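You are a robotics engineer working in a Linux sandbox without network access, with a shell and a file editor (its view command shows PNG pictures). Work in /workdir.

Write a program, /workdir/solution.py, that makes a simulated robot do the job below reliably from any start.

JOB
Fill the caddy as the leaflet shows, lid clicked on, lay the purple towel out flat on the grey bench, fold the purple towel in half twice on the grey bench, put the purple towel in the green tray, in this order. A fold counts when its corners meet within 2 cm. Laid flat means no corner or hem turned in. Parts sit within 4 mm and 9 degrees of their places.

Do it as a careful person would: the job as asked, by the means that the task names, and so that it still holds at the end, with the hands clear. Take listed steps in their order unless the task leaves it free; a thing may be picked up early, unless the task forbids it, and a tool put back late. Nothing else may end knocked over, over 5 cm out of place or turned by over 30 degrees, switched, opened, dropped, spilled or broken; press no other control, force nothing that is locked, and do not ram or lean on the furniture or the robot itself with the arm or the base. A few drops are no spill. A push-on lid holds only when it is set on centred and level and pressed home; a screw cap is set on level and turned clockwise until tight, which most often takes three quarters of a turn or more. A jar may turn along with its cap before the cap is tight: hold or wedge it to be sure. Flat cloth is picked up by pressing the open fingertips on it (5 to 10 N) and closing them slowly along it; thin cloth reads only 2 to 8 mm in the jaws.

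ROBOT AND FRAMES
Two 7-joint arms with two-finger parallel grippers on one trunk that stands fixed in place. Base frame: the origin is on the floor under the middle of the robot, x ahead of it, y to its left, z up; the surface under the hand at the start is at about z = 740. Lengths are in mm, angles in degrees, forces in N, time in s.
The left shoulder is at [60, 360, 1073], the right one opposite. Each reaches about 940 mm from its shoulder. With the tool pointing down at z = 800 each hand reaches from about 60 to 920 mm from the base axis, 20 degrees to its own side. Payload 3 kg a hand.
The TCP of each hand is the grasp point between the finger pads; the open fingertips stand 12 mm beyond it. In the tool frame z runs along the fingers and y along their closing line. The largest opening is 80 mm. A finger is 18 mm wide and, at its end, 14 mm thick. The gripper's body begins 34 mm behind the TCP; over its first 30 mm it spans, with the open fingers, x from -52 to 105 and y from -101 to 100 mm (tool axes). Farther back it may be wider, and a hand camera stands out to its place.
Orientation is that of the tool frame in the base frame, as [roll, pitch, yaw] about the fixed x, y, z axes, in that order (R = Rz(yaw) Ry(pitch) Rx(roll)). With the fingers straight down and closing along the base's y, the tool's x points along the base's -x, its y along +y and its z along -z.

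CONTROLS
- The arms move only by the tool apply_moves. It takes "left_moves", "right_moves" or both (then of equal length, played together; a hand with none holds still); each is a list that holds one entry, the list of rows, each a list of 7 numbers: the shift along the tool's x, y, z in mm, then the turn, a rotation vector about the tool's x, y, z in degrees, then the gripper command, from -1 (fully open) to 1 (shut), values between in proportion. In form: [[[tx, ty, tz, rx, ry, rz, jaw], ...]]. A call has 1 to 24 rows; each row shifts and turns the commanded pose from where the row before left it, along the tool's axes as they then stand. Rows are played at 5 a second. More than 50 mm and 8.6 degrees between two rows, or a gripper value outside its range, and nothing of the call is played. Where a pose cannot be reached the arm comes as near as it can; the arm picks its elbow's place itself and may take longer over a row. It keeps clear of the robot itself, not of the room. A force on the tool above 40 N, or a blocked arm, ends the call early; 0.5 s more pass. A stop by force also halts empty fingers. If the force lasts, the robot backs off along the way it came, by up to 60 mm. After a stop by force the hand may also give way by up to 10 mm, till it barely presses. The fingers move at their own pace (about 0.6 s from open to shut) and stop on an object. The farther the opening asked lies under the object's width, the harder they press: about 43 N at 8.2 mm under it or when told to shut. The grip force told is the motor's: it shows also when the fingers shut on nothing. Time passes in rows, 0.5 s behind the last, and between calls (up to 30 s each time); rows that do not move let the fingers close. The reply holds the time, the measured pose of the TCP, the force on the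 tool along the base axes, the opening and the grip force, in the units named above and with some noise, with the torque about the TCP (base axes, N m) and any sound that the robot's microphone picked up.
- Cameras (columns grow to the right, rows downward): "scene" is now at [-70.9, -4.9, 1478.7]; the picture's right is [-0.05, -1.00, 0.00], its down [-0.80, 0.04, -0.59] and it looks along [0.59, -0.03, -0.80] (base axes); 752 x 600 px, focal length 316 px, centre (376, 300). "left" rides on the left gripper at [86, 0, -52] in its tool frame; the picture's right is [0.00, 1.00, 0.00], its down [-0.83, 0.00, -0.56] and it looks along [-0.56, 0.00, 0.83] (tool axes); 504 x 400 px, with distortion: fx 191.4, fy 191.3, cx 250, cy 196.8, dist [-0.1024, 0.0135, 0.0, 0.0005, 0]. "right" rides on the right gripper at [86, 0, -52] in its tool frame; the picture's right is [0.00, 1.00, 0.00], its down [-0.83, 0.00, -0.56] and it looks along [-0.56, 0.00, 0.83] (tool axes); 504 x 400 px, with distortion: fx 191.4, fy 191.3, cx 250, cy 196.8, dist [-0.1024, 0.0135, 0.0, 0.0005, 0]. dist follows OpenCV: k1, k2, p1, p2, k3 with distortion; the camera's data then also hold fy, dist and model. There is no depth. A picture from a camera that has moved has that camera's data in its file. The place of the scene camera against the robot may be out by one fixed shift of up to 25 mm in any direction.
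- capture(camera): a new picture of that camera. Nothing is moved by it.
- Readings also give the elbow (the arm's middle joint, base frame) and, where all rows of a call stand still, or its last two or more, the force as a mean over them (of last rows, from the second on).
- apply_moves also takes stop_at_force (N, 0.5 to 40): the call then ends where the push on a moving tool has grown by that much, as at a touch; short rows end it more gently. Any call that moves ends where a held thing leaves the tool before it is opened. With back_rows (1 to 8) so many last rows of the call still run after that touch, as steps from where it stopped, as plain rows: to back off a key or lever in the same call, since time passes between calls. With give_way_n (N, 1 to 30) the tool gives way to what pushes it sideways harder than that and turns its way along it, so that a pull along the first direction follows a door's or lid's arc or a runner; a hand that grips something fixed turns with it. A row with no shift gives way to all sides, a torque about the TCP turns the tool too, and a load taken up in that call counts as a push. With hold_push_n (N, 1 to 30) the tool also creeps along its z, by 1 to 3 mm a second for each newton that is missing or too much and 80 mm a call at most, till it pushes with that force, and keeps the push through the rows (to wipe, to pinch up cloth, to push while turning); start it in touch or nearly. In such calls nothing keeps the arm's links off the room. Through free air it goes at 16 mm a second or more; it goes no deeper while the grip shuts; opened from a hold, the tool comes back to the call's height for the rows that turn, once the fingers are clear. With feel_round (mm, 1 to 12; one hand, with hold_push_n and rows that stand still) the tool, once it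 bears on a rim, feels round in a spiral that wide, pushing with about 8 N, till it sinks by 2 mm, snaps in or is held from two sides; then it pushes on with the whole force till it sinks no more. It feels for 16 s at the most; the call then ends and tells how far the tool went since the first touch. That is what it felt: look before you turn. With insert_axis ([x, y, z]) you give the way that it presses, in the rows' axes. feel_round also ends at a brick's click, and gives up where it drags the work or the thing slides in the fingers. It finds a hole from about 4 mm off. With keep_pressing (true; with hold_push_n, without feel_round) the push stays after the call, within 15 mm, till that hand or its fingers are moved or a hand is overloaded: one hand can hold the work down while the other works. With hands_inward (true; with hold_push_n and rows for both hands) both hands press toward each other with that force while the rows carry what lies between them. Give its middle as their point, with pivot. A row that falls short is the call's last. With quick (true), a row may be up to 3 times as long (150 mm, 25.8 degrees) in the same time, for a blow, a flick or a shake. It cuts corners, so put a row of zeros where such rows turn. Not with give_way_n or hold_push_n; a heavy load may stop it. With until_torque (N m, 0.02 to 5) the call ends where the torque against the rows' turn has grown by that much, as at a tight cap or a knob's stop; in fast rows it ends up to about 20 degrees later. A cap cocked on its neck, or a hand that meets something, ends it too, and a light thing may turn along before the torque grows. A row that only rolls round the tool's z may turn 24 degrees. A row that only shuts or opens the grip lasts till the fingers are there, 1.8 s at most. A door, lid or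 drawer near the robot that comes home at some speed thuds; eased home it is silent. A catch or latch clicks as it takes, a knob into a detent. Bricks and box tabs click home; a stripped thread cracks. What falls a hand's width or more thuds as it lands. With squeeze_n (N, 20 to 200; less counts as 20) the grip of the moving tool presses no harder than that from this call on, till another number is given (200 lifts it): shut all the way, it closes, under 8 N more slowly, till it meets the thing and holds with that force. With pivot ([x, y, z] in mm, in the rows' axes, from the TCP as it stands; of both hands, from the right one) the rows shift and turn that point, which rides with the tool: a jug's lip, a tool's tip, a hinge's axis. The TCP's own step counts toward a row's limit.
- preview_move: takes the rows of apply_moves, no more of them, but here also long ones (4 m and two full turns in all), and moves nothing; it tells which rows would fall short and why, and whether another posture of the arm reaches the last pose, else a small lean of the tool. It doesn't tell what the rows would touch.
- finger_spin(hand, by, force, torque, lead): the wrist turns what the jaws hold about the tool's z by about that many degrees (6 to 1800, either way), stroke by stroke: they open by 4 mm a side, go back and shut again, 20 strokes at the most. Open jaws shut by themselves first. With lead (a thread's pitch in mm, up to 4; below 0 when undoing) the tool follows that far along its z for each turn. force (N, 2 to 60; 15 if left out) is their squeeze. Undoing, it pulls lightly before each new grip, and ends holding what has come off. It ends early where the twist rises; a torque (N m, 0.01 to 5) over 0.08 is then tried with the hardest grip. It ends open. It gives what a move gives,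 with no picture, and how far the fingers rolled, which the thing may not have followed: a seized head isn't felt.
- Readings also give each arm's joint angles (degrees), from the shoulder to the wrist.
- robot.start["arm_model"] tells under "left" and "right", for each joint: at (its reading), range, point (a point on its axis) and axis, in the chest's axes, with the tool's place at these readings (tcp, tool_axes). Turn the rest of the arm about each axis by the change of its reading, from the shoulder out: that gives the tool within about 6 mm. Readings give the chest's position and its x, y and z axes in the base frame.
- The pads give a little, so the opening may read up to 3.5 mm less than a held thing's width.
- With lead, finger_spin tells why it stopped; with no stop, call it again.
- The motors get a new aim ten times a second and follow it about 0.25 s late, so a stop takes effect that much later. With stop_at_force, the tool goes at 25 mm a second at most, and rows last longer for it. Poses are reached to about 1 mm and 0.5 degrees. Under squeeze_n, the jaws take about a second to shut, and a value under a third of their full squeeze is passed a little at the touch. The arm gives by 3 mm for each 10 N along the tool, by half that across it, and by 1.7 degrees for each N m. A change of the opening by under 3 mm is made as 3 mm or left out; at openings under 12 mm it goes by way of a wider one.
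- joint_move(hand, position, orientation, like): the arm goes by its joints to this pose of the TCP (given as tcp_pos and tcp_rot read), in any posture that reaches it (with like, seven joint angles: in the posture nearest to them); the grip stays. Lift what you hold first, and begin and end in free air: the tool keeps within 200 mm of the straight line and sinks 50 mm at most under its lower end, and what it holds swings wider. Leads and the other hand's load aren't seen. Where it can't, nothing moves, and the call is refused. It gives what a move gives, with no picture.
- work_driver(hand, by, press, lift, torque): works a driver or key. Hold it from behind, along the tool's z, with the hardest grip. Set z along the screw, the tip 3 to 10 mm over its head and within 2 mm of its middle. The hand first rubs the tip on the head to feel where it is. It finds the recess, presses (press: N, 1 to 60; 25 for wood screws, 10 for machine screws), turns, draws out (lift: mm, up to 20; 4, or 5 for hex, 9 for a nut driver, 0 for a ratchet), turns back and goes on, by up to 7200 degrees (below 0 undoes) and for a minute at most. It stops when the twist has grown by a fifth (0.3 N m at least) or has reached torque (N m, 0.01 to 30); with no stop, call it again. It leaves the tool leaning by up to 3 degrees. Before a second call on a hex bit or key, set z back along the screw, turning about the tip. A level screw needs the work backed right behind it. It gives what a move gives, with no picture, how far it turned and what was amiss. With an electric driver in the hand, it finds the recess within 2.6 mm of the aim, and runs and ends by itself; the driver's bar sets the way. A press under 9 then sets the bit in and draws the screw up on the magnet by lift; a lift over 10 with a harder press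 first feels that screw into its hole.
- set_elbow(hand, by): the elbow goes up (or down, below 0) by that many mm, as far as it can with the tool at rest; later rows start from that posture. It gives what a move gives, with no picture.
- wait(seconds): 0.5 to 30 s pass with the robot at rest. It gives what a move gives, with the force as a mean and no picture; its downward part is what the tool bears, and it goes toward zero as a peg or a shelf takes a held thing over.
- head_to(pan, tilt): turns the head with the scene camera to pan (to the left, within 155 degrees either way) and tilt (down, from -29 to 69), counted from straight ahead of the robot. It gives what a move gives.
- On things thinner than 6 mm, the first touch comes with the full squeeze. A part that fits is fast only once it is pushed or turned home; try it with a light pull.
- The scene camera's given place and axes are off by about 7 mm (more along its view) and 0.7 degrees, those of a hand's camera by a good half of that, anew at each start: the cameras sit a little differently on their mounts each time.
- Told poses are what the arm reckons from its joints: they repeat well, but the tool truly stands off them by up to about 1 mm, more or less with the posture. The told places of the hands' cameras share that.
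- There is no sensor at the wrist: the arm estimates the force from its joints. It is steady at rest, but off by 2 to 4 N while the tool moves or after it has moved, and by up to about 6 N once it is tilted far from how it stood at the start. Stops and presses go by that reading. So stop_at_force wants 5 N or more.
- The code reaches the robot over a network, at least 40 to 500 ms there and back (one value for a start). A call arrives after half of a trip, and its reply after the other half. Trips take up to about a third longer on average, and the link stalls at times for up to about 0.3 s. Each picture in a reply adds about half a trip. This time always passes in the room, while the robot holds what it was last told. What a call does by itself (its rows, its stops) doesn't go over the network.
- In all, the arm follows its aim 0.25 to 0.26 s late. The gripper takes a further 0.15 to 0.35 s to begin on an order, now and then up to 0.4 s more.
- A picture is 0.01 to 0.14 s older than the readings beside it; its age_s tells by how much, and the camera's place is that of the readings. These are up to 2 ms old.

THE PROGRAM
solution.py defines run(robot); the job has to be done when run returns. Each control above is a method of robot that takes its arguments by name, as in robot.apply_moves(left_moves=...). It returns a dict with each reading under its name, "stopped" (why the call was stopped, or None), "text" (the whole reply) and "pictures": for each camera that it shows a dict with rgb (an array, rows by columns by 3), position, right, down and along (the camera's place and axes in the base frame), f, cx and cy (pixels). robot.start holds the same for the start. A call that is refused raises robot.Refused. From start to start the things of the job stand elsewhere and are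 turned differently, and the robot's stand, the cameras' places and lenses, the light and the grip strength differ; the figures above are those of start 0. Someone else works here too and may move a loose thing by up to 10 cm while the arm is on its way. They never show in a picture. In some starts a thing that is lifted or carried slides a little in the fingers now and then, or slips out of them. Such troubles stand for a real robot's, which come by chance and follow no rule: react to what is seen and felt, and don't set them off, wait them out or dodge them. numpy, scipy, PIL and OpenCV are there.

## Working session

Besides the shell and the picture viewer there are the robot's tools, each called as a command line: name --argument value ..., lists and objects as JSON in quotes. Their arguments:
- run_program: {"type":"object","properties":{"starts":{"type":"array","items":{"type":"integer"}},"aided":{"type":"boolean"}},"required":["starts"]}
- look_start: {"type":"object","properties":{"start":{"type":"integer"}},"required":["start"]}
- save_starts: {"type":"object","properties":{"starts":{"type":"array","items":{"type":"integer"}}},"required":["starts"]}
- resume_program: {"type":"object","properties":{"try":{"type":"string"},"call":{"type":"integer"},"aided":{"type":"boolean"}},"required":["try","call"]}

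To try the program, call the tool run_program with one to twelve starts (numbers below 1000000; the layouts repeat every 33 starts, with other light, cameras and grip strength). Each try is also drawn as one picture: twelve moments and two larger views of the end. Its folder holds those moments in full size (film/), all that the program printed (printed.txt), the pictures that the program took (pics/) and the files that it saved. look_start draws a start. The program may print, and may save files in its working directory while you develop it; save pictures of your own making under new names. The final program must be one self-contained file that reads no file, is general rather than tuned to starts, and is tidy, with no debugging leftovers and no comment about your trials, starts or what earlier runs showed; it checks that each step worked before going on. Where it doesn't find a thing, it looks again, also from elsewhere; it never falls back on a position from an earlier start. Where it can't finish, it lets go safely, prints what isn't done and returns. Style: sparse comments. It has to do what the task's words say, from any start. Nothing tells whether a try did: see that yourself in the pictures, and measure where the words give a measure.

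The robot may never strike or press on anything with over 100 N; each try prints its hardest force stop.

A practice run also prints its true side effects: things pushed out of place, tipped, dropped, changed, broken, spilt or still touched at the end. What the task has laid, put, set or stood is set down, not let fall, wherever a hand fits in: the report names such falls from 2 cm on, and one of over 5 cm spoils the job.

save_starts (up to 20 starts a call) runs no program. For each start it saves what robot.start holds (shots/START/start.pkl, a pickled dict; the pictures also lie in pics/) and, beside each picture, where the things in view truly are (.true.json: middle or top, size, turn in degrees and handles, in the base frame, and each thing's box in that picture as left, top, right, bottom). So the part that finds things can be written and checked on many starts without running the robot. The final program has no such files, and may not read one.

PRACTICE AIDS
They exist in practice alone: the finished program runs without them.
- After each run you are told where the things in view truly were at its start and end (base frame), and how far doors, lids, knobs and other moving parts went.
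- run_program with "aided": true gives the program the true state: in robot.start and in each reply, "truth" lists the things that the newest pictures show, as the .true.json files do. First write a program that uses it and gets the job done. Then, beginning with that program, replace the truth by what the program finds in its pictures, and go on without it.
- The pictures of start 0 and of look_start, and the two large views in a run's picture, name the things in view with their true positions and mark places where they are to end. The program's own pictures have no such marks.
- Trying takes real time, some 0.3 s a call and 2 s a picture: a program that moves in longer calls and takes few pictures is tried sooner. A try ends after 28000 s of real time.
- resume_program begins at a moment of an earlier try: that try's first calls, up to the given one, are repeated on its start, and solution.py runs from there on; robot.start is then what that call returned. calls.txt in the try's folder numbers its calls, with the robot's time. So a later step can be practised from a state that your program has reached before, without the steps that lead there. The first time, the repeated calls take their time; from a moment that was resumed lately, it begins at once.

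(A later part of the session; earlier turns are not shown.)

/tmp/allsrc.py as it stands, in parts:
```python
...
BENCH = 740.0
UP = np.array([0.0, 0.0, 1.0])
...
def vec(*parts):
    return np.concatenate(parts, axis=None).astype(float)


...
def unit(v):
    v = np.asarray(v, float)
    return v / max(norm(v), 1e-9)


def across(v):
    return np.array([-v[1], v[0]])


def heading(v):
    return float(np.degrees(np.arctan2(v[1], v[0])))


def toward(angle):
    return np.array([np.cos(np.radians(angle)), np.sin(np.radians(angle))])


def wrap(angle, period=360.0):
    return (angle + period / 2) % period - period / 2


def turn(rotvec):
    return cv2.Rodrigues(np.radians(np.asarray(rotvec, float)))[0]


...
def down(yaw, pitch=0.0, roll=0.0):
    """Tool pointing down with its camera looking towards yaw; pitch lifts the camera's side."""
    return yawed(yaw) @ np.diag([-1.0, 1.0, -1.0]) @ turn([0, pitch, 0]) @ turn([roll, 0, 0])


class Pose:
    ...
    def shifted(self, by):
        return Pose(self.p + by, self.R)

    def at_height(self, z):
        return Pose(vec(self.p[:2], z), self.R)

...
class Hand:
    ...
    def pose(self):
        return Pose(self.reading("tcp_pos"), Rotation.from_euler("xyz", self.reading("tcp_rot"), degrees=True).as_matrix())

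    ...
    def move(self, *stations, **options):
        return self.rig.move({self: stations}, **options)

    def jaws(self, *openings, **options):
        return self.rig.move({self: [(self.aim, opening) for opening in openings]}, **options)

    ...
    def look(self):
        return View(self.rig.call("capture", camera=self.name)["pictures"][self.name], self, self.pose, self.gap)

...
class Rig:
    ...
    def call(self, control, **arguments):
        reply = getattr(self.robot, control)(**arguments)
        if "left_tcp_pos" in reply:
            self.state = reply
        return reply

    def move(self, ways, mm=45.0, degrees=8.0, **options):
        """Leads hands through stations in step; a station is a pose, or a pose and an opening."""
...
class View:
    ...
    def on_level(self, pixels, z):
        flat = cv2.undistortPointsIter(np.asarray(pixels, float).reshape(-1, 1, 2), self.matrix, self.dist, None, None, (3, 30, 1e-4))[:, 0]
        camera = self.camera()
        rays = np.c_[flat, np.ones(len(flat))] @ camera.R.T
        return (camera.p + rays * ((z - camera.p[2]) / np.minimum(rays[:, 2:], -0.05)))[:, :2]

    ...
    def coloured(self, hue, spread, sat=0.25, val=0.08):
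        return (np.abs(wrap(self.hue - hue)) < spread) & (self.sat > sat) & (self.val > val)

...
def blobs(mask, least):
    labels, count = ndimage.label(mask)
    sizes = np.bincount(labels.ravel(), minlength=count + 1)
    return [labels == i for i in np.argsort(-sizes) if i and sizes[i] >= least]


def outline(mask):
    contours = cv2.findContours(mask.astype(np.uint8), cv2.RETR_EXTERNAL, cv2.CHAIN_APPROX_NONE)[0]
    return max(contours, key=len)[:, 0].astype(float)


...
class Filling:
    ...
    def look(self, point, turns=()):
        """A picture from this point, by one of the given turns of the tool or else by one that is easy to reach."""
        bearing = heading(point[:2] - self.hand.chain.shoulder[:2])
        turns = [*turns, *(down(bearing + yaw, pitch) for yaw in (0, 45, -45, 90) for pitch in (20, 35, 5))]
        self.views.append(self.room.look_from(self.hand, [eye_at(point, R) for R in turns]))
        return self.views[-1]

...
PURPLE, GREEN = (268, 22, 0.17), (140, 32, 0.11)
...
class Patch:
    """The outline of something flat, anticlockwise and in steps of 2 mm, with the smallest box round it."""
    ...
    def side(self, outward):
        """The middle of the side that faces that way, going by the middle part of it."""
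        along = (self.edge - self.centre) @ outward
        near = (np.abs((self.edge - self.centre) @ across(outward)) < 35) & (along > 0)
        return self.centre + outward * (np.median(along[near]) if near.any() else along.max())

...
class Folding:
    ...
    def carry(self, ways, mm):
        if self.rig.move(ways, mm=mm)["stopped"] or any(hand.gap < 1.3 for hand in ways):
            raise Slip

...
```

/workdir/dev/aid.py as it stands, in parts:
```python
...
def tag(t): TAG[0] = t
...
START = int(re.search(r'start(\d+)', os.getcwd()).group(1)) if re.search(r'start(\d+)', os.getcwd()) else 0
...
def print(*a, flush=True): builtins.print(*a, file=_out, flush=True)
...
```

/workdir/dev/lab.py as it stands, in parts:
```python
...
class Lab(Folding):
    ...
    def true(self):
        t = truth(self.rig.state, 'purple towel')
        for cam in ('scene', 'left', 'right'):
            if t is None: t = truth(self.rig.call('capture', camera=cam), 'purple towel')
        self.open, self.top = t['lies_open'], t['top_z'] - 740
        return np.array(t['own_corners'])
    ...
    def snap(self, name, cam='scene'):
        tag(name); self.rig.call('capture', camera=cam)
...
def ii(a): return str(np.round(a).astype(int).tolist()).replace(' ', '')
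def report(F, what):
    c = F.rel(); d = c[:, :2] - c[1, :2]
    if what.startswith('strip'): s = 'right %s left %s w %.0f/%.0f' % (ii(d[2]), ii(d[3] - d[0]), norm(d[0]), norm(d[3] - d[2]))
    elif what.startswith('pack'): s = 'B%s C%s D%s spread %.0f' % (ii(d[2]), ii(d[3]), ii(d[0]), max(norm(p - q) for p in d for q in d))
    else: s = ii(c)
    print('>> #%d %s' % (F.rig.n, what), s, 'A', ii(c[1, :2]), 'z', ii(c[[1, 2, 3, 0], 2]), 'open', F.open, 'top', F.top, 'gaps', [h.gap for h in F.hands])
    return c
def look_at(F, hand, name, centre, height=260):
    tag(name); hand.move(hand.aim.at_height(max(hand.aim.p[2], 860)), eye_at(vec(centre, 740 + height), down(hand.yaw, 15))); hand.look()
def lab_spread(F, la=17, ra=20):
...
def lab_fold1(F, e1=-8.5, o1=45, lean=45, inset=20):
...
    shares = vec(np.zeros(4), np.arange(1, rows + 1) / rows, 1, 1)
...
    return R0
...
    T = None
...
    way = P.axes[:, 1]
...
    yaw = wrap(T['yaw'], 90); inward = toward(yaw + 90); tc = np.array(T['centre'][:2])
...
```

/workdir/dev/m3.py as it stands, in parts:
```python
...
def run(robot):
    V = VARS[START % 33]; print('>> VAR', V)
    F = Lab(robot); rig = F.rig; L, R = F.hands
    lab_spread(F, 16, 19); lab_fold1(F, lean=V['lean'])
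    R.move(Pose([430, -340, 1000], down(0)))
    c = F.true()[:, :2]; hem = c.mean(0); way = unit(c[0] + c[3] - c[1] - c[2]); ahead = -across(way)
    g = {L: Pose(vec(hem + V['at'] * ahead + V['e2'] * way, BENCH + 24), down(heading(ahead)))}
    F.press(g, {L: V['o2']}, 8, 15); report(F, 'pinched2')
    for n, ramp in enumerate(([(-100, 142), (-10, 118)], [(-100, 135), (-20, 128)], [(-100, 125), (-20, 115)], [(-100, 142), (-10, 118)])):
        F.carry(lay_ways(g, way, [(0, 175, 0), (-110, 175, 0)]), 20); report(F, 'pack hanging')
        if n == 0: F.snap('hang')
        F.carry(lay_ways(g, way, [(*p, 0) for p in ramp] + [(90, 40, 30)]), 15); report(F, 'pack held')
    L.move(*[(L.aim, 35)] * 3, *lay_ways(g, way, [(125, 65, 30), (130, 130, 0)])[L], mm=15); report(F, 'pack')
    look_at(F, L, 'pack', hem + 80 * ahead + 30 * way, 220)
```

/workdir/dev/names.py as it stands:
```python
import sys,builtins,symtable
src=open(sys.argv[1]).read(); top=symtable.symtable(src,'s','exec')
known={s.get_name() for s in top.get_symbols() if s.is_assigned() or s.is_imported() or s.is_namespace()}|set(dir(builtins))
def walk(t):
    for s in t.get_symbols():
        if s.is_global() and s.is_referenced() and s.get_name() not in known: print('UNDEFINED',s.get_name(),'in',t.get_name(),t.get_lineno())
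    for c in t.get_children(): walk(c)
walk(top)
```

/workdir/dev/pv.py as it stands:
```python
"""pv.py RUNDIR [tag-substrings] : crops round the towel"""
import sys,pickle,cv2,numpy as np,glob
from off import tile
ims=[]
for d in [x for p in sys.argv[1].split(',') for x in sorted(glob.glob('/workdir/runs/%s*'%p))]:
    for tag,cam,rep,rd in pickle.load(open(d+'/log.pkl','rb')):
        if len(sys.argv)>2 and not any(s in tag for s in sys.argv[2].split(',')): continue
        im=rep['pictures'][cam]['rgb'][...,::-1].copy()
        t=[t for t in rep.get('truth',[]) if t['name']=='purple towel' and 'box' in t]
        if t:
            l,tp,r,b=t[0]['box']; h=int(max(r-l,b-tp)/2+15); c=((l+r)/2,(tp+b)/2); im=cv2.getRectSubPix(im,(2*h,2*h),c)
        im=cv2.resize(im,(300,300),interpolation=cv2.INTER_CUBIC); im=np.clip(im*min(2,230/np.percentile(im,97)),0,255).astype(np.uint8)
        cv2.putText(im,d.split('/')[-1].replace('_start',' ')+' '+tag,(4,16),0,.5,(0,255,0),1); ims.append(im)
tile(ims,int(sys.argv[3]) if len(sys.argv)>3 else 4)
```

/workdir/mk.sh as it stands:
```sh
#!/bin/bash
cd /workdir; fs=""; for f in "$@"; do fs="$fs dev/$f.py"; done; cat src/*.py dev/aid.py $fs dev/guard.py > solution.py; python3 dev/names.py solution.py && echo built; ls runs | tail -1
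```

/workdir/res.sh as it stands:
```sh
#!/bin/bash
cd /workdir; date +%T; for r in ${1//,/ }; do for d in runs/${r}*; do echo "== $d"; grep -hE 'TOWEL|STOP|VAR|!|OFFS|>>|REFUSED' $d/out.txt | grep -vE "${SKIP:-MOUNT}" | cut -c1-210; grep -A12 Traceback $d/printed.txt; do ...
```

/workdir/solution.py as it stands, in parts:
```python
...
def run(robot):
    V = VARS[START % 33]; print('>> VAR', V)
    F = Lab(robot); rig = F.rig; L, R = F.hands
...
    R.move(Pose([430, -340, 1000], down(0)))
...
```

View /workdir/pics/a.png

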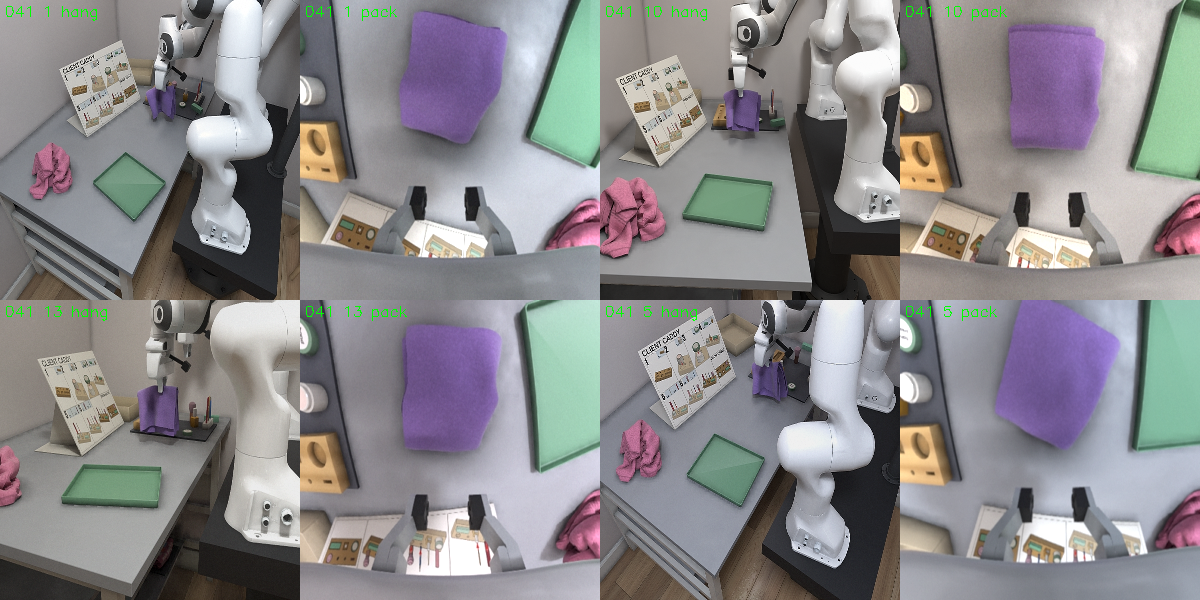

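```bash
cd /workdir; cat >> dev/lab.py <<'E'
def edge_pinch(F, hand, edge, inward, t, o, leans, z, force=8, rows=15, gap=8):
    """the inner finger stands still t from the edge; the outer one sweeps in"""
    R0 = down(wrap(heading(across(inward)), 180)); sense = np.sign(R0[:2, 1] @ inward); P = vec(edge + t * inward, BENCH + z)
    def at(share):
        R = turn(vec(-(leans[0] + share * (leans[1] - leans[0])) * across(inward), 0)) @ R0
        return Pose(P - R @ [0, sense * max(o * (1 - share), gap) / 2, 12], R)
    g = at(0); hand.move((hand.aim.at_height(max(hand.aim.p[2], 840)), o)); hand.move(g.shifted(70 * UP), g.shifted(20 * UP), g, mm=30)
    shares = vec(np.zeros(4), np.arange(1, rows + 1) / rows, 1, 1)
    st = hand.move(*[(at(s).shifted(0.1 * (i % 2) * g.R[:, 0]), o * (1 - s)) for i, s in enumerate(shares)], hold_push_n=force)['stopped']
    if st: hand.jaws(0, 0, 0)
    print('>> pinch', 'STOP' if st else '', hand.gap, 'z %.1f' % (hand.pose.p[2] - 740))
    hand.move(hand.aim.at_height(BENCH + 52), mm=15)
    return R0
def lab_patch(hand, level):
    v = hand.look(); return Patch(v.on_level(outline(blobs(v.coloured(*PURPLE), 1500)[0]), BENCH + level))
def lab_tray(F, t, o, leans, h=60, end=(35, 42)):
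    L = F.hands[0]; c = F.true()[:, :2]
    look_at(F, L, 'pack', c.mean(0) + [80, 65], 240); P = lab_patch(L, 12); print('>> size', ii(P.size), '%.1f' % P.yaw)
    T = None
    for cam in ('left', 'scene'):
        tag('-'); T = T or next((x for x in F.rig.call('capture', camera=cam)['truth'] if x['name'] == 'green tray' and 'centre' in x), None)
    way = P.axes[:, 1]
    edge_pinch(F, L, P.side(way), -way, t, o, leans, 22, gap=14); report(F, 'pack pinched'); F.snap('pinched', 'left')
    yaw = wrap(T['yaw'], 90); inward = toward(yaw + 90); tc = np.array(T['centre'][:2])
    F.carry({L: [L.aim.at_height(BENCH + h)] + [Pose(vec(tc + on * inward, BENCH + z), down(yaw)) for on, z in ((-105, h), (0, h), (70 - t * 0.8, end[1]))]}, 18); report(F, 'pack dragged')
    L.move(*[(L.aim, 40)] * 3, L.aim.shifted(70 * UP), mm=20); report(F, 'pack in tray')
    look_at(F, L, 'tray', tc, 240)
E
cat > dev/m4.py <<'E'
VARS = {1: dict(t=22, lean=30, z=50, sw=0, tray=(45, 60, (8, 22))),
        5: dict(t=32, lean=30, z=50, sw=0, tray=(60, 75, (8, 20))),
        10: dict(t=32, lean=30, z=50, sw=40, tray=(30, 45, (10, 25))),
        13: dict(t=45, lean=30, z=50, sw=40, tray=(45, 60, (8, 8))),
        17: dict(t=32, lean=0, z=65, sw=0, tray=(60, 75, (8, 8))),
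        24: dict(t=15, lean=20, z=45, sw=0, tray=(30, 45, (0, 0)))}
def run(robot):
    V = VARS[START % 33]; print('>> VAR', V)
    F = Lab(robot); rig = F.rig; L, R = F.hands
    lab_spread(F, 16, 19); lab_fold1(F, lean=35)
    R.move(Pose([430, -340, 1000], down(0)))
    c = F.true()[:, :2]; way = unit(c[1] + c[2] - c[0] - c[3]); ahead = across(way); end = (c[0] + c[3]) / 2 + 78 * ahead; end -= way * ((end - c[0]) @ way); t = V['t']
    R0 = edge_pinch(F, L, end, way, t, t + 12, (6, 12), 12); report(F, 'lifted'); F.snap('lifted', 'left')
    def at(on, z, lean): return Pose(vec(end + on * way, BENCH + z), turn(vec(lean * across(way), 0)) @ R0)
    stop = 277 - t - 9
    F.carry({L: [at(t + 35, 90, 0), at(139, 110, 0.4 * V['lean']), at(stop - 25, 88, 0.8 * V['lean']), at(stop, V['z'], V['lean'])]}, 20); report(F, 'pack held'); F.snap('held', 'left')
    L.jaws(35, 35, 35); report(F, 'pack opened'); F.snap('opened', 'left')
    if V['sw']: L.move(at(stop + 10, V['sw'], 15), at(stop + 60, V['sw'], 15), mm=15)
    else: L.move(at(stop + 30, V['z'] + 20, V['lean']), mm=15)
    L.move(L.aim.shifted(70 * UP)); report(F, 'pack')
    lab_tray(F, *V['tray'])
E
./mk.sh lab m4 && python3 dev/mock.py 1 | tail -2
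```

```text
built
041_start5
>> #49 pack in tray B[-167,-81] C[-232,174] D[-97,88] spread 290 A [264,-74] z [6,3,3,3] open 0.48 top 42.0 gaps [40.0, 25.0]
```

run_program --starts '[1,5,10,13,17,24]' --aided true

```text
start 1: the program ran to its end; ended at 101 s after 51 calls; force stops 1, the hardest at 40 N; side effects: none; picture: runs/042_start1/film.png
truly, at the start (base frame, mm): hand cream jar middle [460.0, -186.0, 765.0], turned -140.0 degrees; nail oil bottle middle [390.0, -272.0, 781.0], turned 7.0 degrees; sanding block middle [296.0, -214.0, 760.0], turned -22.0 degrees; nail file middle [316.0, -275.0, 805.0], turned -90.0 degrees; cuticle stick middle [317.0, -312.0, 805.0], turned -90.0 degrees; dotting pen middle [318.0, -352.0, 806.0], turned -90.0 degrees; dusting brush middle [474.0, -287.0, 787.0], turned 163.0 degrees; cream jar lid middle [388.0, -213.0, 754.0], turned -90.0 degrees; purple towel middle [444.0, 48.0, 754.0], its own corners [[460.0, 60.0, 743.0], [557.0, -28.0, 746.0], [390.0, -109.0, 743.0], [325.0, 146.0, 743.0]], 48% lying open; grey bench top [648.0, 52.0, 740.0], turned -90.0 degrees; green tray top [421.0, 373.0, 744.0], turned -103.0 degrees; wooden caddy middle [558.0, -253.0, 762.0], turned -90.0 degrees; caddy work board middle [453.0, -253.0, 755.0], turned -90.0 degrees; caddy leaflet middle [795.0, 15.0, 873.0], turned -105.0 degrees; green tray middle [421.0, 373.0, 749.0], turned -103.0 degrees; laundry bin middle [801.0, -373.0, 770.0], turned -70.0 degrees
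truly, at the end (base frame, mm): hand cream jar middle [460.0, -186.0, 765.0], turned -140.0 degrees; nail oil bottle middle [390.0, -272.0, 781.0], turned 7.0 degrees; sanding block middle [296.0, -214.0, 760.0], turned -22.0 degrees; nail file middle [316.0, -275.0, 805.0], turned -90.0 degrees; cuticle stick middle [317.0, -312.0, 805.0], turned -90.0 degrees; dotting pen middle [318.0, -352.0, 806.0], turned -90.0 degrees; dusting brush middle [474.0, -287.0, 787.0], turned 163.0 degrees; cream jar lid middle [388.0, -213.0, 754.0], turned -90.0 degrees; purple towel middle [413.0, 327.0, 757.0], its own corners [[374.0, 486.0, 747.0], [320.0, 239.0, 747.0], [331.0, 238.0, 751.0], [350.0, 260.0, 783.0]], 40% lying open; grey bench top [648.0, 52.0, 740.0], turned -90.0 degrees; green tray top [421.0, 373.0, 744.0], turned -103.0 degrees; green tray middle [421.0, 373.0, 749.0], turned -103.0 degrees; caddy work board middle [453.0, -253.0, 755.0], turned -90.0 degrees; wooden caddy middle [558.0, -253.0, 762.0], turned -90.0 degrees; pink t-shirt middle [762.0, 486.0, 775.0], its own corners (two of the hem, then the upper outer ends) [[786.0, 426.0, 741.0], [739.0, 476.0, 741.0], [772.0, 593.0, 741.0], [800.0, 510.0, 741.0]], the middle of its top edge [783.0, 502.0, 817.0], 17% lying open; laundry bin middle [801.0, -373.0, 770.0], turned -70.0 degrees

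start 5: the program ran to its end; ended at 110 s after 51 calls; force stops 0; side effects: none; picture: runs/042_start5/film.png
truly, at the start (base frame, mm): hand cream jar middle [453.0, -173.0, 765.0], turned -90.0 degrees; nail oil bottle middle [475.0, -234.0, 781.0], turned 158.0 degrees; sanding block middle [436.0, -507.0, 752.0], turned 179.0 degrees; nail file middle [316.0, -275.0, 805.0], turned -90.0 degrees; cuticle stick middle [317.0, -312.0, 805.0], turned -90.0 degrees; dotting pen middle [318.0, -352.0, 806.0], turned -90.0 degrees; dusting brush middle [442.0, -357.0, 787.0], turned 81.0 degrees; cream jar lid middle [383.0, -178.0, 754.0], turned -103.0 degrees; purple towel middle [444.0, 48.0, 754.0], its own corners [[460.0, 60.0, 743.0], [557.0, -28.0, 746.0], [390.0, -109.0, 743.0], [325.0, 146.0, 743.0]], 48% lying open; grey bench top [648.0, 52.0, 740.0], turned -90.0 degrees; green tray top [420.0, 343.0, 744.0], turned -85.0 degrees; caddy leaflet middle [792.0, 103.0, 873.0], turned -97.0 degrees; wooden caddy middle [558.0, -253.0, 762.0], turned -90.0 degrees; green tray middle [420.0, 343.0, 749.0], turned -85.0 degrees; caddy work board middle [453.0, -253.0, 755.0], turned -90.0 degrees
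truly, at the end (base frame, mm): hand cream jar middle [453.0, -176.0, 765.0], turned -91.0 degrees; nail oil bottle middle [475.0, -234.0, 781.0], turned 158.0 degrees; sanding block middle [436.0, -507.0, 752.0], turned 179.0 degrees; nail file middle [316.0, -275.0, 805.0], turned -90.0 degrees; cuticle stick middle [317.0, -312.0, 805.0], turned -90.0 degrees; dotting pen middle [318.0, -352.0, 806.0], turned -90.0 degrees; dusting brush middle [442.0, -357.0, 787.0], turned 81.0 degrees; cream jar lid middle [383.0, -178.0, 754.0], turned -103.0 degrees; purple towel middle [422.0, 333.0, 755.0], its own corners [[344.0, 296.0, 767.0], [344.0, 247.0, 747.0], [352.0, 243.0, 752.0], [352.0, 277.0, 763.0]], 28% lying open; grey bench top [648.0, 52.0, 740.0], turned -90.0 degrees; green tray top [420.0, 343.0, 744.0], turned -85.0 degrees; green tray middle [420.0, 343.0, 749.0], turned -85.0 degrees; caddy work board middle [453.0, -253.0, 755.0], turned -90.0 degrees; wooden caddy middle [558.0, -253.0, 762.0], turned -90.0 degrees; pink t-shirt middle [762.0, 486.0, 775.0], its own corners (two of the hem, then the upper outer ends) [[786.0, 426.0, 741.0], [739.0, 476.0, 741.0], [772.0, 593.0, 741.0], [800.0, 510.0, 741.0]], the middle of its top edge [783.0, 502.0, 817.0], 17% lying open; caddy leaflet middle [792.0, 103.0, 873.0], turned -97.0 degrees

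start 10: the program ran to its end; ended at 106 s after 51 calls; force stops 0; side effects: none; picture: runs/042_start10/film.png
truly, at the start (base frame, mm): hand cream jar middle [453.0, -173.0, 765.0], turned -90.0 degrees; nail oil bottle middle [477.0, -251.0, 781.0], turned 44.0 degrees; sanding block middle [292.0, -179.0, 760.0], turned 28.0 degrees; nail file middle [316.0, -275.0, 805.0], turned -90.0 degrees; cuticle stick middle [316.0, -312.0, 805.0], turned -90.0 degrees; dotting pen middle [318.0, -352.0, 806.0], turned -90.0 degrees; dusting brush middle [403.0, -303.0, 787.0], turned -35.0 degrees; cream jar lid middle [388.0, -213.0, 754.0], turned -90.0 degrees; purple towel middle [444.0, 48.0, 754.0], its own corners [[460.0, 60.0, 743.0], [557.0, -28.0, 746.0], [390.0, -109.0, 743.0], [326.0, 146.0, 743.0]], 48% lying open; grey bench top [648.0, 52.0, 740.0], turned -90.0 degrees; green tray top [469.0, 380.0, 744.0], turned -99.0 degrees; caddy leaflet middle [796.0, -27.0, 873.0], turned -106.0 degrees; wooden caddy middle [558.0, -253.0, 762.0], turned -90.0 degrees; caddy work board middle [453.0, -253.0, 755.0], turned -90.0 degrees; green tray middle [469.0, 380.0, 749.0], turned -99.0 degrees
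truly, at the end (base frame, mm): hand cream jar middle [453.0, -176.0, 765.0], turned -90.0 degrees; nail oil bottle middle [477.0, -251.0, 781.0], turned 44.0 degrees; sanding block middle [292.0, -179.0, 760.0], turned 28.0 degrees; nail file middle [316.0, -275.0, 805.0], turned -90.0 degrees; cuticle stick middle [316.0, -312.0, 805.0], turned -90.0 degrees; dotting pen middle [318.0, -352.0, 806.0], turned -90.0 degrees; dusting brush middle [403.0, -303.0, 787.0], turned -35.0 degrees; cream jar lid middle [388.0, -213.0, 754.0], turned -90.0 degrees; purple towel middle [470.0, 380.0, 756.0], its own corners [[385.0, 347.0, 764.0], [377.0, 319.0, 750.0], [385.0, 311.0, 752.0], [392.0, 329.0, 760.0]], 29% lying open; grey bench top [648.0, 52.0, 740.0], turned -90.0 degrees; green tray top [469.0, 380.0, 744.0], turned -99.0 degrees; green tray middle [469.0, 380.0, 749.0], turned -99.0 degrees; caddy work board middle [453.0, -253.0, 755.0], turned -90.0 degrees; pink t-shirt middle [762.0, 485.0, 775.0], its own corners (two of the hem, then the upper outer ends) [[786.0, 425.0, 741.0], [739.0, 476.0, 741.0], [772.0, 593.0, 741.0], [801.0, 510.0, 741.0]], the middle of its top edge [784.0, 501.0, 817.0], 17% lying open; wooden caddy middle [558.0, -253.0, 762.0], turned -90.0 degrees

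start 13: the program ran to its end; ended at 111 s after 51 calls; force stops 0; side effects: none; picture: runs/042_start13/film.png
truly, at the start (base frame, mm): hand cream jar middle [453.0, -173.0, 765.0], turned -90.0 degrees; nail oil bottle middle [373.0, -287.0, 781.0], turned 59.0 degrees; sanding block middle [327.0, -433.0, 752.0], turned -169.0 degrees; nail file middle [316.0, -275.0, 805.0], turned -90.0 degrees; cuticle stick middle [317.0, -312.0, 805.0], turned -90.0 degrees; dotting pen middle [318.0, -352.0, 806.0], turned -90.0 degrees; dusting brush middle [400.0, -344.0, 787.0], turned 45.0 degrees; cream jar lid middle [373.0, -170.0, 754.0], turned -9.0 degrees; purple towel middle [444.0, 48.0, 754.0], its own corners [[460.0, 60.0, 743.0], [557.0, -28.0, 746.0], [390.0, -109.0, 743.0], [325.0, 146.0, 743.0]], 48% lying open; grey bench top [648.0, 52.0, 740.0], turned -90.0 degrees; green tray top [441.0, 337.0, 744.0], turned -73.0 degrees; wooden caddy middle [558.0, -253.0, 762.0], turned -90.0 degrees; green tray middle [441.0, 337.0, 749.0], turned -73.0 degrees; caddy work board middle [453.0, -253.0, 755.0], turned -90.0 degrees; caddy leaflet middle [769.0, -17.0, 873.0], turned -84.0 degrees; laundry bin middle [805.0, -369.0, 770.0], turned -88.0 degrees
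truly, at the end (base frame, mm): hand cream jar middle [453.0, -173.0, 765.0], turned -90.0 degrees; nail oil bottle middle [373.0, -287.0, 781.0], turned 59.0 degrees; sanding block middle [327.0, -433.0, 752.0], turned -169.0 degrees; nail file middle [316.0, -275.0, 805.0], turned -90.0 degrees; cuticle stick middle [317.0, -312.0, 805.0], turned -90.0 degrees; dotting pen middle [318.0, -352.0, 806.0], turned -90.0 degrees; dusting brush middle [400.0, -344.0, 787.0], turned 45.0 degrees; cream jar lid middle [373.0, -170.0, 754.0], turned -9.0 degrees; purple towel middle [441.0, 335.0, 757.0], its own corners [[381.0, 275.0, 766.0], [382.0, 240.0, 750.0], [394.0, 237.0, 752.0], [389.0, 257.0, 763.0]], 28% lying open; grey bench top [648.0, 52.0, 740.0], turned -90.0 degrees; green tray top [441.0, 337.0, 744.0], turned -73.0 degrees; green tray middle [441.0, 337.0, 749.0], turned -73.0 degrees; caddy work board middle [453.0, -253.0, 755.0], turned -90.0 degrees; wooden caddy middle [558.0, -253.0, 762.0], turned -90.0 degrees; pink t-shirt middle [762.0, 486.0, 775.0], its own corners (two of the hem, then the upper outer ends) [[786.0, 426.0, 741.0], [739.0, 476.0, 741.0], [772.0, 593.0, 741.0], [800.0, 510.0, 741.0]], the middle of its top edge [783.0, 502.0, 817.0], 17% lying open; laundry bin middle [805.0, -369.0, 770.0], turned -88.0 degrees

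start 17: the program ran to its end; ended at 93 s after 48 calls; force stops 0; side effects: ct towel is still touched; picture: runs/042_start17/film.png
truly, at the start (base frame, mm): hand cream jar middle [453.0, -173.0, 765.0], turned -90.0 degrees; nail oil bottle middle [353.0, -300.0, 781.0], turned 117.0 degrees; sanding block middle [297.0, -181.0, 760.0], turned 110.0 degrees; nail file middle [316.0, -275.0, 805.0], turned -90.0 degrees; cuticle stick middle [316.0, -312.0, 805.0], turned -90.0 degrees; dotting pen middle [318.0, -352.0, 806.0], turned -90.0 degrees; dusting brush middle [407.0, -291.0, 787.0], turned 65.0 degrees; cream jar lid middle [377.0, -199.0, 754.0], turned 147.0 degrees; purple towel middle [444.0, 48.0, 754.0], its own corners [[460.0, 60.0, 743.0], [557.0, -28.0, 746.0], [390.0, -109.0, 743.0], [326.0, 146.0, 743.0]], 48% lying open; grey bench top [648.0, 52.0, 740.0], turned -90.0 degrees; green tray top [476.0, 382.0, 744.0], turned -108.0 degrees; caddy work board middle [453.0, -253.0, 755.0], turned -90.0 degrees; wooden caddy middle [558.0, -253.0, 762.0], turned -90.0 degrees; caddy leaflet middle [816.0, -7.0, 873.0], turned -75.0 degrees; green tray middle [476.0, 382.0, 749.0], turned -108.0 degrees
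truly, at the end (base frame, mm): hand cream jar middle [453.0, -173.0, 765.0], turned -90.0 degrees; nail oil bottle middle [353.0, -300.0, 781.0], turned 117.0 degrees; sanding block middle [297.0, -181.0, 760.0], turned 110.0 degrees; nail file middle [316.0, -275.0, 805.0], turned -90.0 degrees; cuticle stick middle [316.0, -312.0, 805.0], turned -90.0 degrees; dotting pen middle [318.0, -352.0, 806.0], turned -90.0 degrees; dusting brush middle [407.0, -291.0, 787.0], turned 65.0 degrees; cream jar lid middle [377.0, -199.0, 754.0], turned 147.0 degrees; purple towel middle [455.0, -26.0, 763.0], its own corners [[372.0, -67.0, 762.0], [368.0, -73.0, 743.0], [377.0, -88.0, 747.0], [373.0, -78.0, 757.0]], 22% lying open; grey bench top [648.0, 52.0, 740.0], turned -90.0 degrees; green tray top [476.0, 382.0, 744.0], turned -108.0 degrees; caddy work board middle [453.0, -253.0, 755.0], turned -90.0 degrees; wooden caddy middle [558.0, -253.0, 762.0], turned -90.0 degrees; collector work board middle [631.0, 52.0, 534.0], turned -90.0 degrees; impeller middle [521.0, 207.0, 551.0], turned -90.0 degrees; intake grille middle [551.0, -183.0, 548.0], turned -90.0 degrees

start 24: the program ran to its end; ended at 75 s after 33 calls; force stops 0; side effects: none; picture: runs/042_start24/film.png
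truly, at the start (base frame, mm): hand cream jar middle [453.0, -173.0, 765.0], turned -90.0 degrees; nail oil bottle middle [429.0, -259.0, 781.0], turned 20.0 degrees; sanding block middle [328.0, -479.0, 752.0], turned 10.0 degrees; nail file middle [316.0, -275.0, 805.0], turned -90.0 degrees; cuticle stick middle [317.0, -312.0, 805.0], turned -90.0 degrees; dotting pen middle [318.0, -352.0, 806.0], turned -90.0 degrees; dusting brush middle [406.0, -314.0, 787.0], turned 42.0 degrees; cream jar lid middle [335.0, -165.0, 754.0], turned 11.0 degrees; purple towel middle [444.0, 48.0, 754.0], its own corners [[460.0, 60.0, 743.0], [557.0, -28.0, 746.0], [390.0, -109.0, 743.0], [325.0, 146.0, 743.0]], 48% lying open; grey bench top [648.0, 52.0, 740.0], turned -90.0 degrees; green tray top [428.0, 390.0, 744.0], turned -92.0 degrees; wooden caddy middle [558.0, -253.0, 762.0], turned -90.0 degrees; caddy work board middle [453.0, -253.0, 755.0], turned -90.0 degrees; caddy leaflet middle [773.0, 101.0, 873.0], turned -87.0 degrees; green tray middle [428.0, 390.0, 749.0], turned -92.0 degrees
truly, at the end (base frame, mm): hand cream jar middle [453.0, -173.0, 765.0], turned -90.0 degrees; nail oil bottle middle [429.0, -259.0, 781.0], turned 20.0 degrees; sanding block middle [328.0, -479.0, 752.0], turned 10.0 degrees; nail file middle [316.0, -275.0, 805.0], turned -90.0 degrees; cuticle stick middle [317.0, -312.0, 805.0], turned -90.0 degrees; dotting pen middle [318.0, -352.0, 806.0], turned -90.0 degrees; dusting brush middle [406.0, -314.0, 787.0], turned 42.0 degrees; cream jar lid middle [335.0, -165.0, 754.0], turned 11.0 degrees; purple towel middle [460.0, 49.0, 747.0], its own corners [[391.0, 195.0, 743.0], [375.0, -82.0, 747.0], [386.0, -91.0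, 747.0], [388.0, 187.0, 748.0]], 51% lying open; grey bench top [648.0, 52.0, 740.0], turned -90.0 degrees; green tray top [428.0, 390.0, 744.0], turned -92.0 degrees; caddy work board middle [453.0, -253.0, 755.0], turned -90.0 degrees; wooden caddy middle [558.0, -253.0, 762.0], turned -90.0 degrees; speed knob middle [536.0, -63.0, 546.0], turned -90.0 degrees; intake grille middle [551.0, -183.0, 548.0], turned -90.0 degrees; thumb nut middle [511.0, 92.0, 544.0], turned -90.0 degrees
```

```bash
cd /workdir; SKIP='first|hanging|strip held| pinched \[|flat' ./res.sh 042 lifted,held,opened,pack,pinched,tray 7
```

```text
00:52:06
== runs/042_start1
>> VAR {'t': 22, 'lean': 30, 'z': 50, 'sw': 0, 'tray': (45, 60, (8, 22))}
>> #26 strip right [13,-11] left [5,-12] w 278/277 A [91,-129] z [8,6,9,3] open 0.52 top 18.0 gaps [25.2, 24.8]
>> pinch  3.2 z 17.2
>> #31 lifted [[93,152,3],[88,-123,7],[100,-129,8],[108,145,34]] A [88,-123] z [7,8,34,3] open 0.51 top 49.0 gaps [2.5, 24.8]
>> #33 pack held B[12,-6] C[25,13] D[5,275] spread 281 A [88,-123] z [7,8,30,6] open 0.41 top 46.0 gaps [2.5, 24.8]
>> #35 pack opened B[12,-6] C[24,12] D[6,275] spread 281 A [88,-123] z [7,8,22,5] open 0.42 top 36.0 gaps [34.6, 24.8]
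>> #38 pack B[12,-6] C[24,12] D[6,275] spread 281 A [88,-123] z [7,8,22,5] open 0.42 top 36.0 gaps [34.6, 24.8]
>> size [162,279] 0.7
>> pinch  7.9 z 18.6
>> #46 pack pinched B[12,-6] C[25,14] D[41,246] spread 254 A [88,-123] z [7,8,22,19] open 0.38 top 62.0 gaps [7.9, 24.8]
>> #48 pack dragged B[11,-1] C[30,21] D[63,245] spread 253 A [27,193] z [7,11,43,7] open 0.38 top 51.0 gaps [7.6, 24.8]
>> #49 pack in tray B[11,-1] C[30,21] D[54,247] spread 253 A [27,193] z [7,11,43,7] open 0.4 top 51.0 gaps [40.3, 24.8]
== runs/042_start10
>> VAR {'t': 32, 'lean': 30, 'z': 50, 'sw': 40, 'tray': (30, 45, (10, 25))}
>> #26 strip right [9,-11] left [3,-9] w 276/278 A [88,-132] z [6,6,9,3] open 0.52 top 18.0 gaps [24.9, 24.4]
>> pinch  4.8 z 17.4
>> #31 lifted [[101,126,56],[87,-130,6],[97,-140,6],[100,120,59]] A [87,-130] z [6,6,59,56] open 0.49 top 59.0 gaps [4.8, 24.4]
>> #33 pack held B[10,-10] C[20,14] D[14,26] spread 36 A [87,-130] z [7,6,40,41] open 0.29 top 64.0 gaps [4.5, 24.4]
>> #35 pack opened B[10,-10] C[17,9] D[11,23] spread 33 A [87,-130] z [7,6,21,22] open 0.29 top 42.0 gaps [34.7, 24.4]
>> #38 pack B[10,-11] C[14,8] D[9,23] spread 34 A [87,-130] z [6,7,16,20] open 0.29 top 41.0 gaps [34.7, 24.4]
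>> size [183,156] 0.9
>> pinch  10.4 z 20.9
>> #46 pack pinched B[10,-11] C[13,8] D[9,23] spread 34 A [86,-126] z [6,7,16,21] open 0.26 top 60.0 gaps [9.2, 24.4]
>> #48 pack dragged B[8,-8] C[15,10] D[9,26] spread 34 A [84,273] z [10,12,20,24] open 0.27 top 47.0 gaps [8.7, 24.4]
>> #49 pack in tray B[8,-8] C[15,10] D[8,28] spread 36 A [84,273] z [10,12,20,24] open 0.29 top 40.0 gaps [39.8, 24.4]
== runs/042_start13
>> VAR {'t': 45, 'lean': 30, 'z': 50, 'sw': 40, 'tray': (45, 60, (8, 8))}
>> #26 strip right [10,-9] left [-2,-9] w 277/277 A [86,-128] z [8,7,9,3] open 0.5 top 49.0 gaps [25.5, 24.8]
>> pinch  6.9 z 17.6
>> #31 lifted [[120,133,36],[85,-122,8],[95,-131,7],[110,142,33]] A [85,-122] z [8,7,33,36] open 0.47 top 67.0 gaps [6.7, 24.8]
>> #33 pack held B[10,-9] C[21,9] D[36,33] spread 49 A [85,-122] z [8,7,33,40] open 0.27 top 67.0 gaps [6.5, 24.8]
>> #35 pack opened B[10,-9] C[16,7] D[24,27] spread 39 A [85,-122] z [8,7,23,29] open 0.27 top 54.0 gaps [35.5, 24.8]
>> #38 pack B[10,-9] C[13,7] D[22,25] spread 36 A [85,-122] z [8,7,20,22] open 0.27 top 36.0 gaps [35.5, 24.8]
>> size [185,155] -1.5
>> pinch  11.4 z 25.8
>> #46 pack pinched B[10,-9] C[12,7] D[19,24] spread 34 A [86,-123] z [7,7,19,22] open 0.24 top 65.0 gaps [10.2, 24.8]
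>> #48 pack dragged B[12,-2] C[8,18] D[2,36] spread 39 A [89,194] z [10,12,24,30] open 0.25 top 55.0 gaps [10.0, 24.8]
>> #49 pack in tray B[12,-3] C[7,17] D[-1,35] spread 40 A [89,194] z [10,12,23,26] open 0.28 top 41.0 gaps [40.0, 24.8]
== runs/042_start17
>> VAR {'t': 32, 'lean': 0, 'z': 65, 'sw': 0, 'tray': (60, 75, (8, 8))}
>> #26 strip right [10,-13] left [0,-12] w 277/278 A [83,-129] z [3,5,9,3] open 0.52 top 18.0 gaps [24.9, 25.2]
>> pinch  5.0 z 18.2
>> #31 lifted [[103,144,28],[82,-126,3],[93,-140,5],[97,135,32]] A [82,-126] z [3,5,32,28] open 0.49 top 53.0 gaps [4.8, 25.2]
>> #33 pack held B[11,-14] C[9,20] D[20,57] spread 72 A [82,-126] z [3,5,65,78] open 0.27 top 78.0 gaps [4.8, 25.2]
>> #35 pack opened B[10,-14] C[5,-5] D[0,6] spread 22 A [82,-126] z [3,6,17,22] open 0.27 top 35.0 gaps [34.7, 25.2]
>> #38 pack B[10,-14] C[5,-5] D[0,6] spread 22 A [82,-126] z [3,6,17,22] open 0.27 top 35.0 gaps [34.7, 25.2]
>> size [180,148] 0.5
>> pinch  10.9 z 26.5
>> #47 pack pinched B[9,-15] C[5,-5] D[4,6] spread 22 A [75,-119] z [3,7,17,22] open 0.22 top 68.0 gaps [9.8, 25.2]
>> CRASH lab_tray(F, *V['tray']) | File "solution.py", line 1710, in lab_tray | yaw = wrap(T['yaw'], 90); inward = toward(yaw + 90); tc = np.array(T['centre'][:2]) | TypeError: 'NoneType' object is not subscrip
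== runs/042_start24
>> VAR {'t': 15, 'lean': 20, 'z': 45, 'sw': 0, 'tray': (30, 45, (0, 0))}
>> #26 strip right [10,-8] left [-3,-8] w 278/278 A [83,-129] z [7,7,8,3] open 0.51 top 50.0 gaps [25.2, 25.0]
>> pinch  0.0 z 17.0
>> #31 lifted [[98,149,3],[82,-128,7],[93,-137,7],[95,141,8]] A [82,-128] z [7,7,8,3] open 0.51 top 49.0 gaps [0.0, 25.0]
>> CRASH File "solution.py", line 1729, in run | F.carry({L: [at(t + 35, 90, 0), at(139, 110, 0.4 * V['lean']), at(stop - 25, 88, 0.8 * V['lean']), at(stop, V['z'], V['lean'])]}, 20); report(F, 'pack held'); F.
== runs/042_start5
>> VAR {'t': 32, 'lean': 30, 'z': 50, 'sw': 0, 'tray': (60, 75, (8, 20))}
>> #26 strip right [9,-8] left [5,-8] w 278/278 A [93,-136] z [3,7,9,3] open 0.51 top 17.0 gaps [25.2, 25.2]
>> pinch  6.1 z 18.1
>> #31 lifted [[93,136,33],[93,-134,3],[101,-143,7],[94,131,38]] A [93,-134] z [3,7,38,33] open 0.48 top 56.0 gaps [4.8, 25.2]
>> #33 pack held B[8,-9] C[10,23] D[5,33] spread 42 A [93,-134] z [3,7,38,34] open 0.29 top 56.0 gaps [4.8, 25.2]
>> #35 pack opened B[8,-9] C[11,17] D[5,30] spread 39 A [93,-134] z [3,7,23,24] open 0.29 top 40.0 gaps [34.7, 25.2]
>> #38 pack B[8,-9] C[10,16] D[5,31] spread 40 A [93,-134] z [3,7,17,21] open 0.29 top 34.0 gaps [34.7, 25.2]
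>> size [181,160] 3.3
>> pinch  10.5 z 22.5
>> #46 pack pinched B[9,-8] C[6,20] D[0,35] spread 44 A [99,-142] z [3,7,17,21] open 0.25 top 69.0 gaps [9.9, 25.2]
>> #48 pack dragged B[7,-3] C[7,31] D[2,46] spread 49 A [52,201] z [7,12,23,27] open 0.25 top 61.0 gaps [9.9, 25.2]
>> #49 pack in tray B[8,-4] C[8,30] D[0,49] spread 54 A [51,201] z [7,12,23,27] open 0.28 top 37.0 gaps [39.8, 25.2]
```

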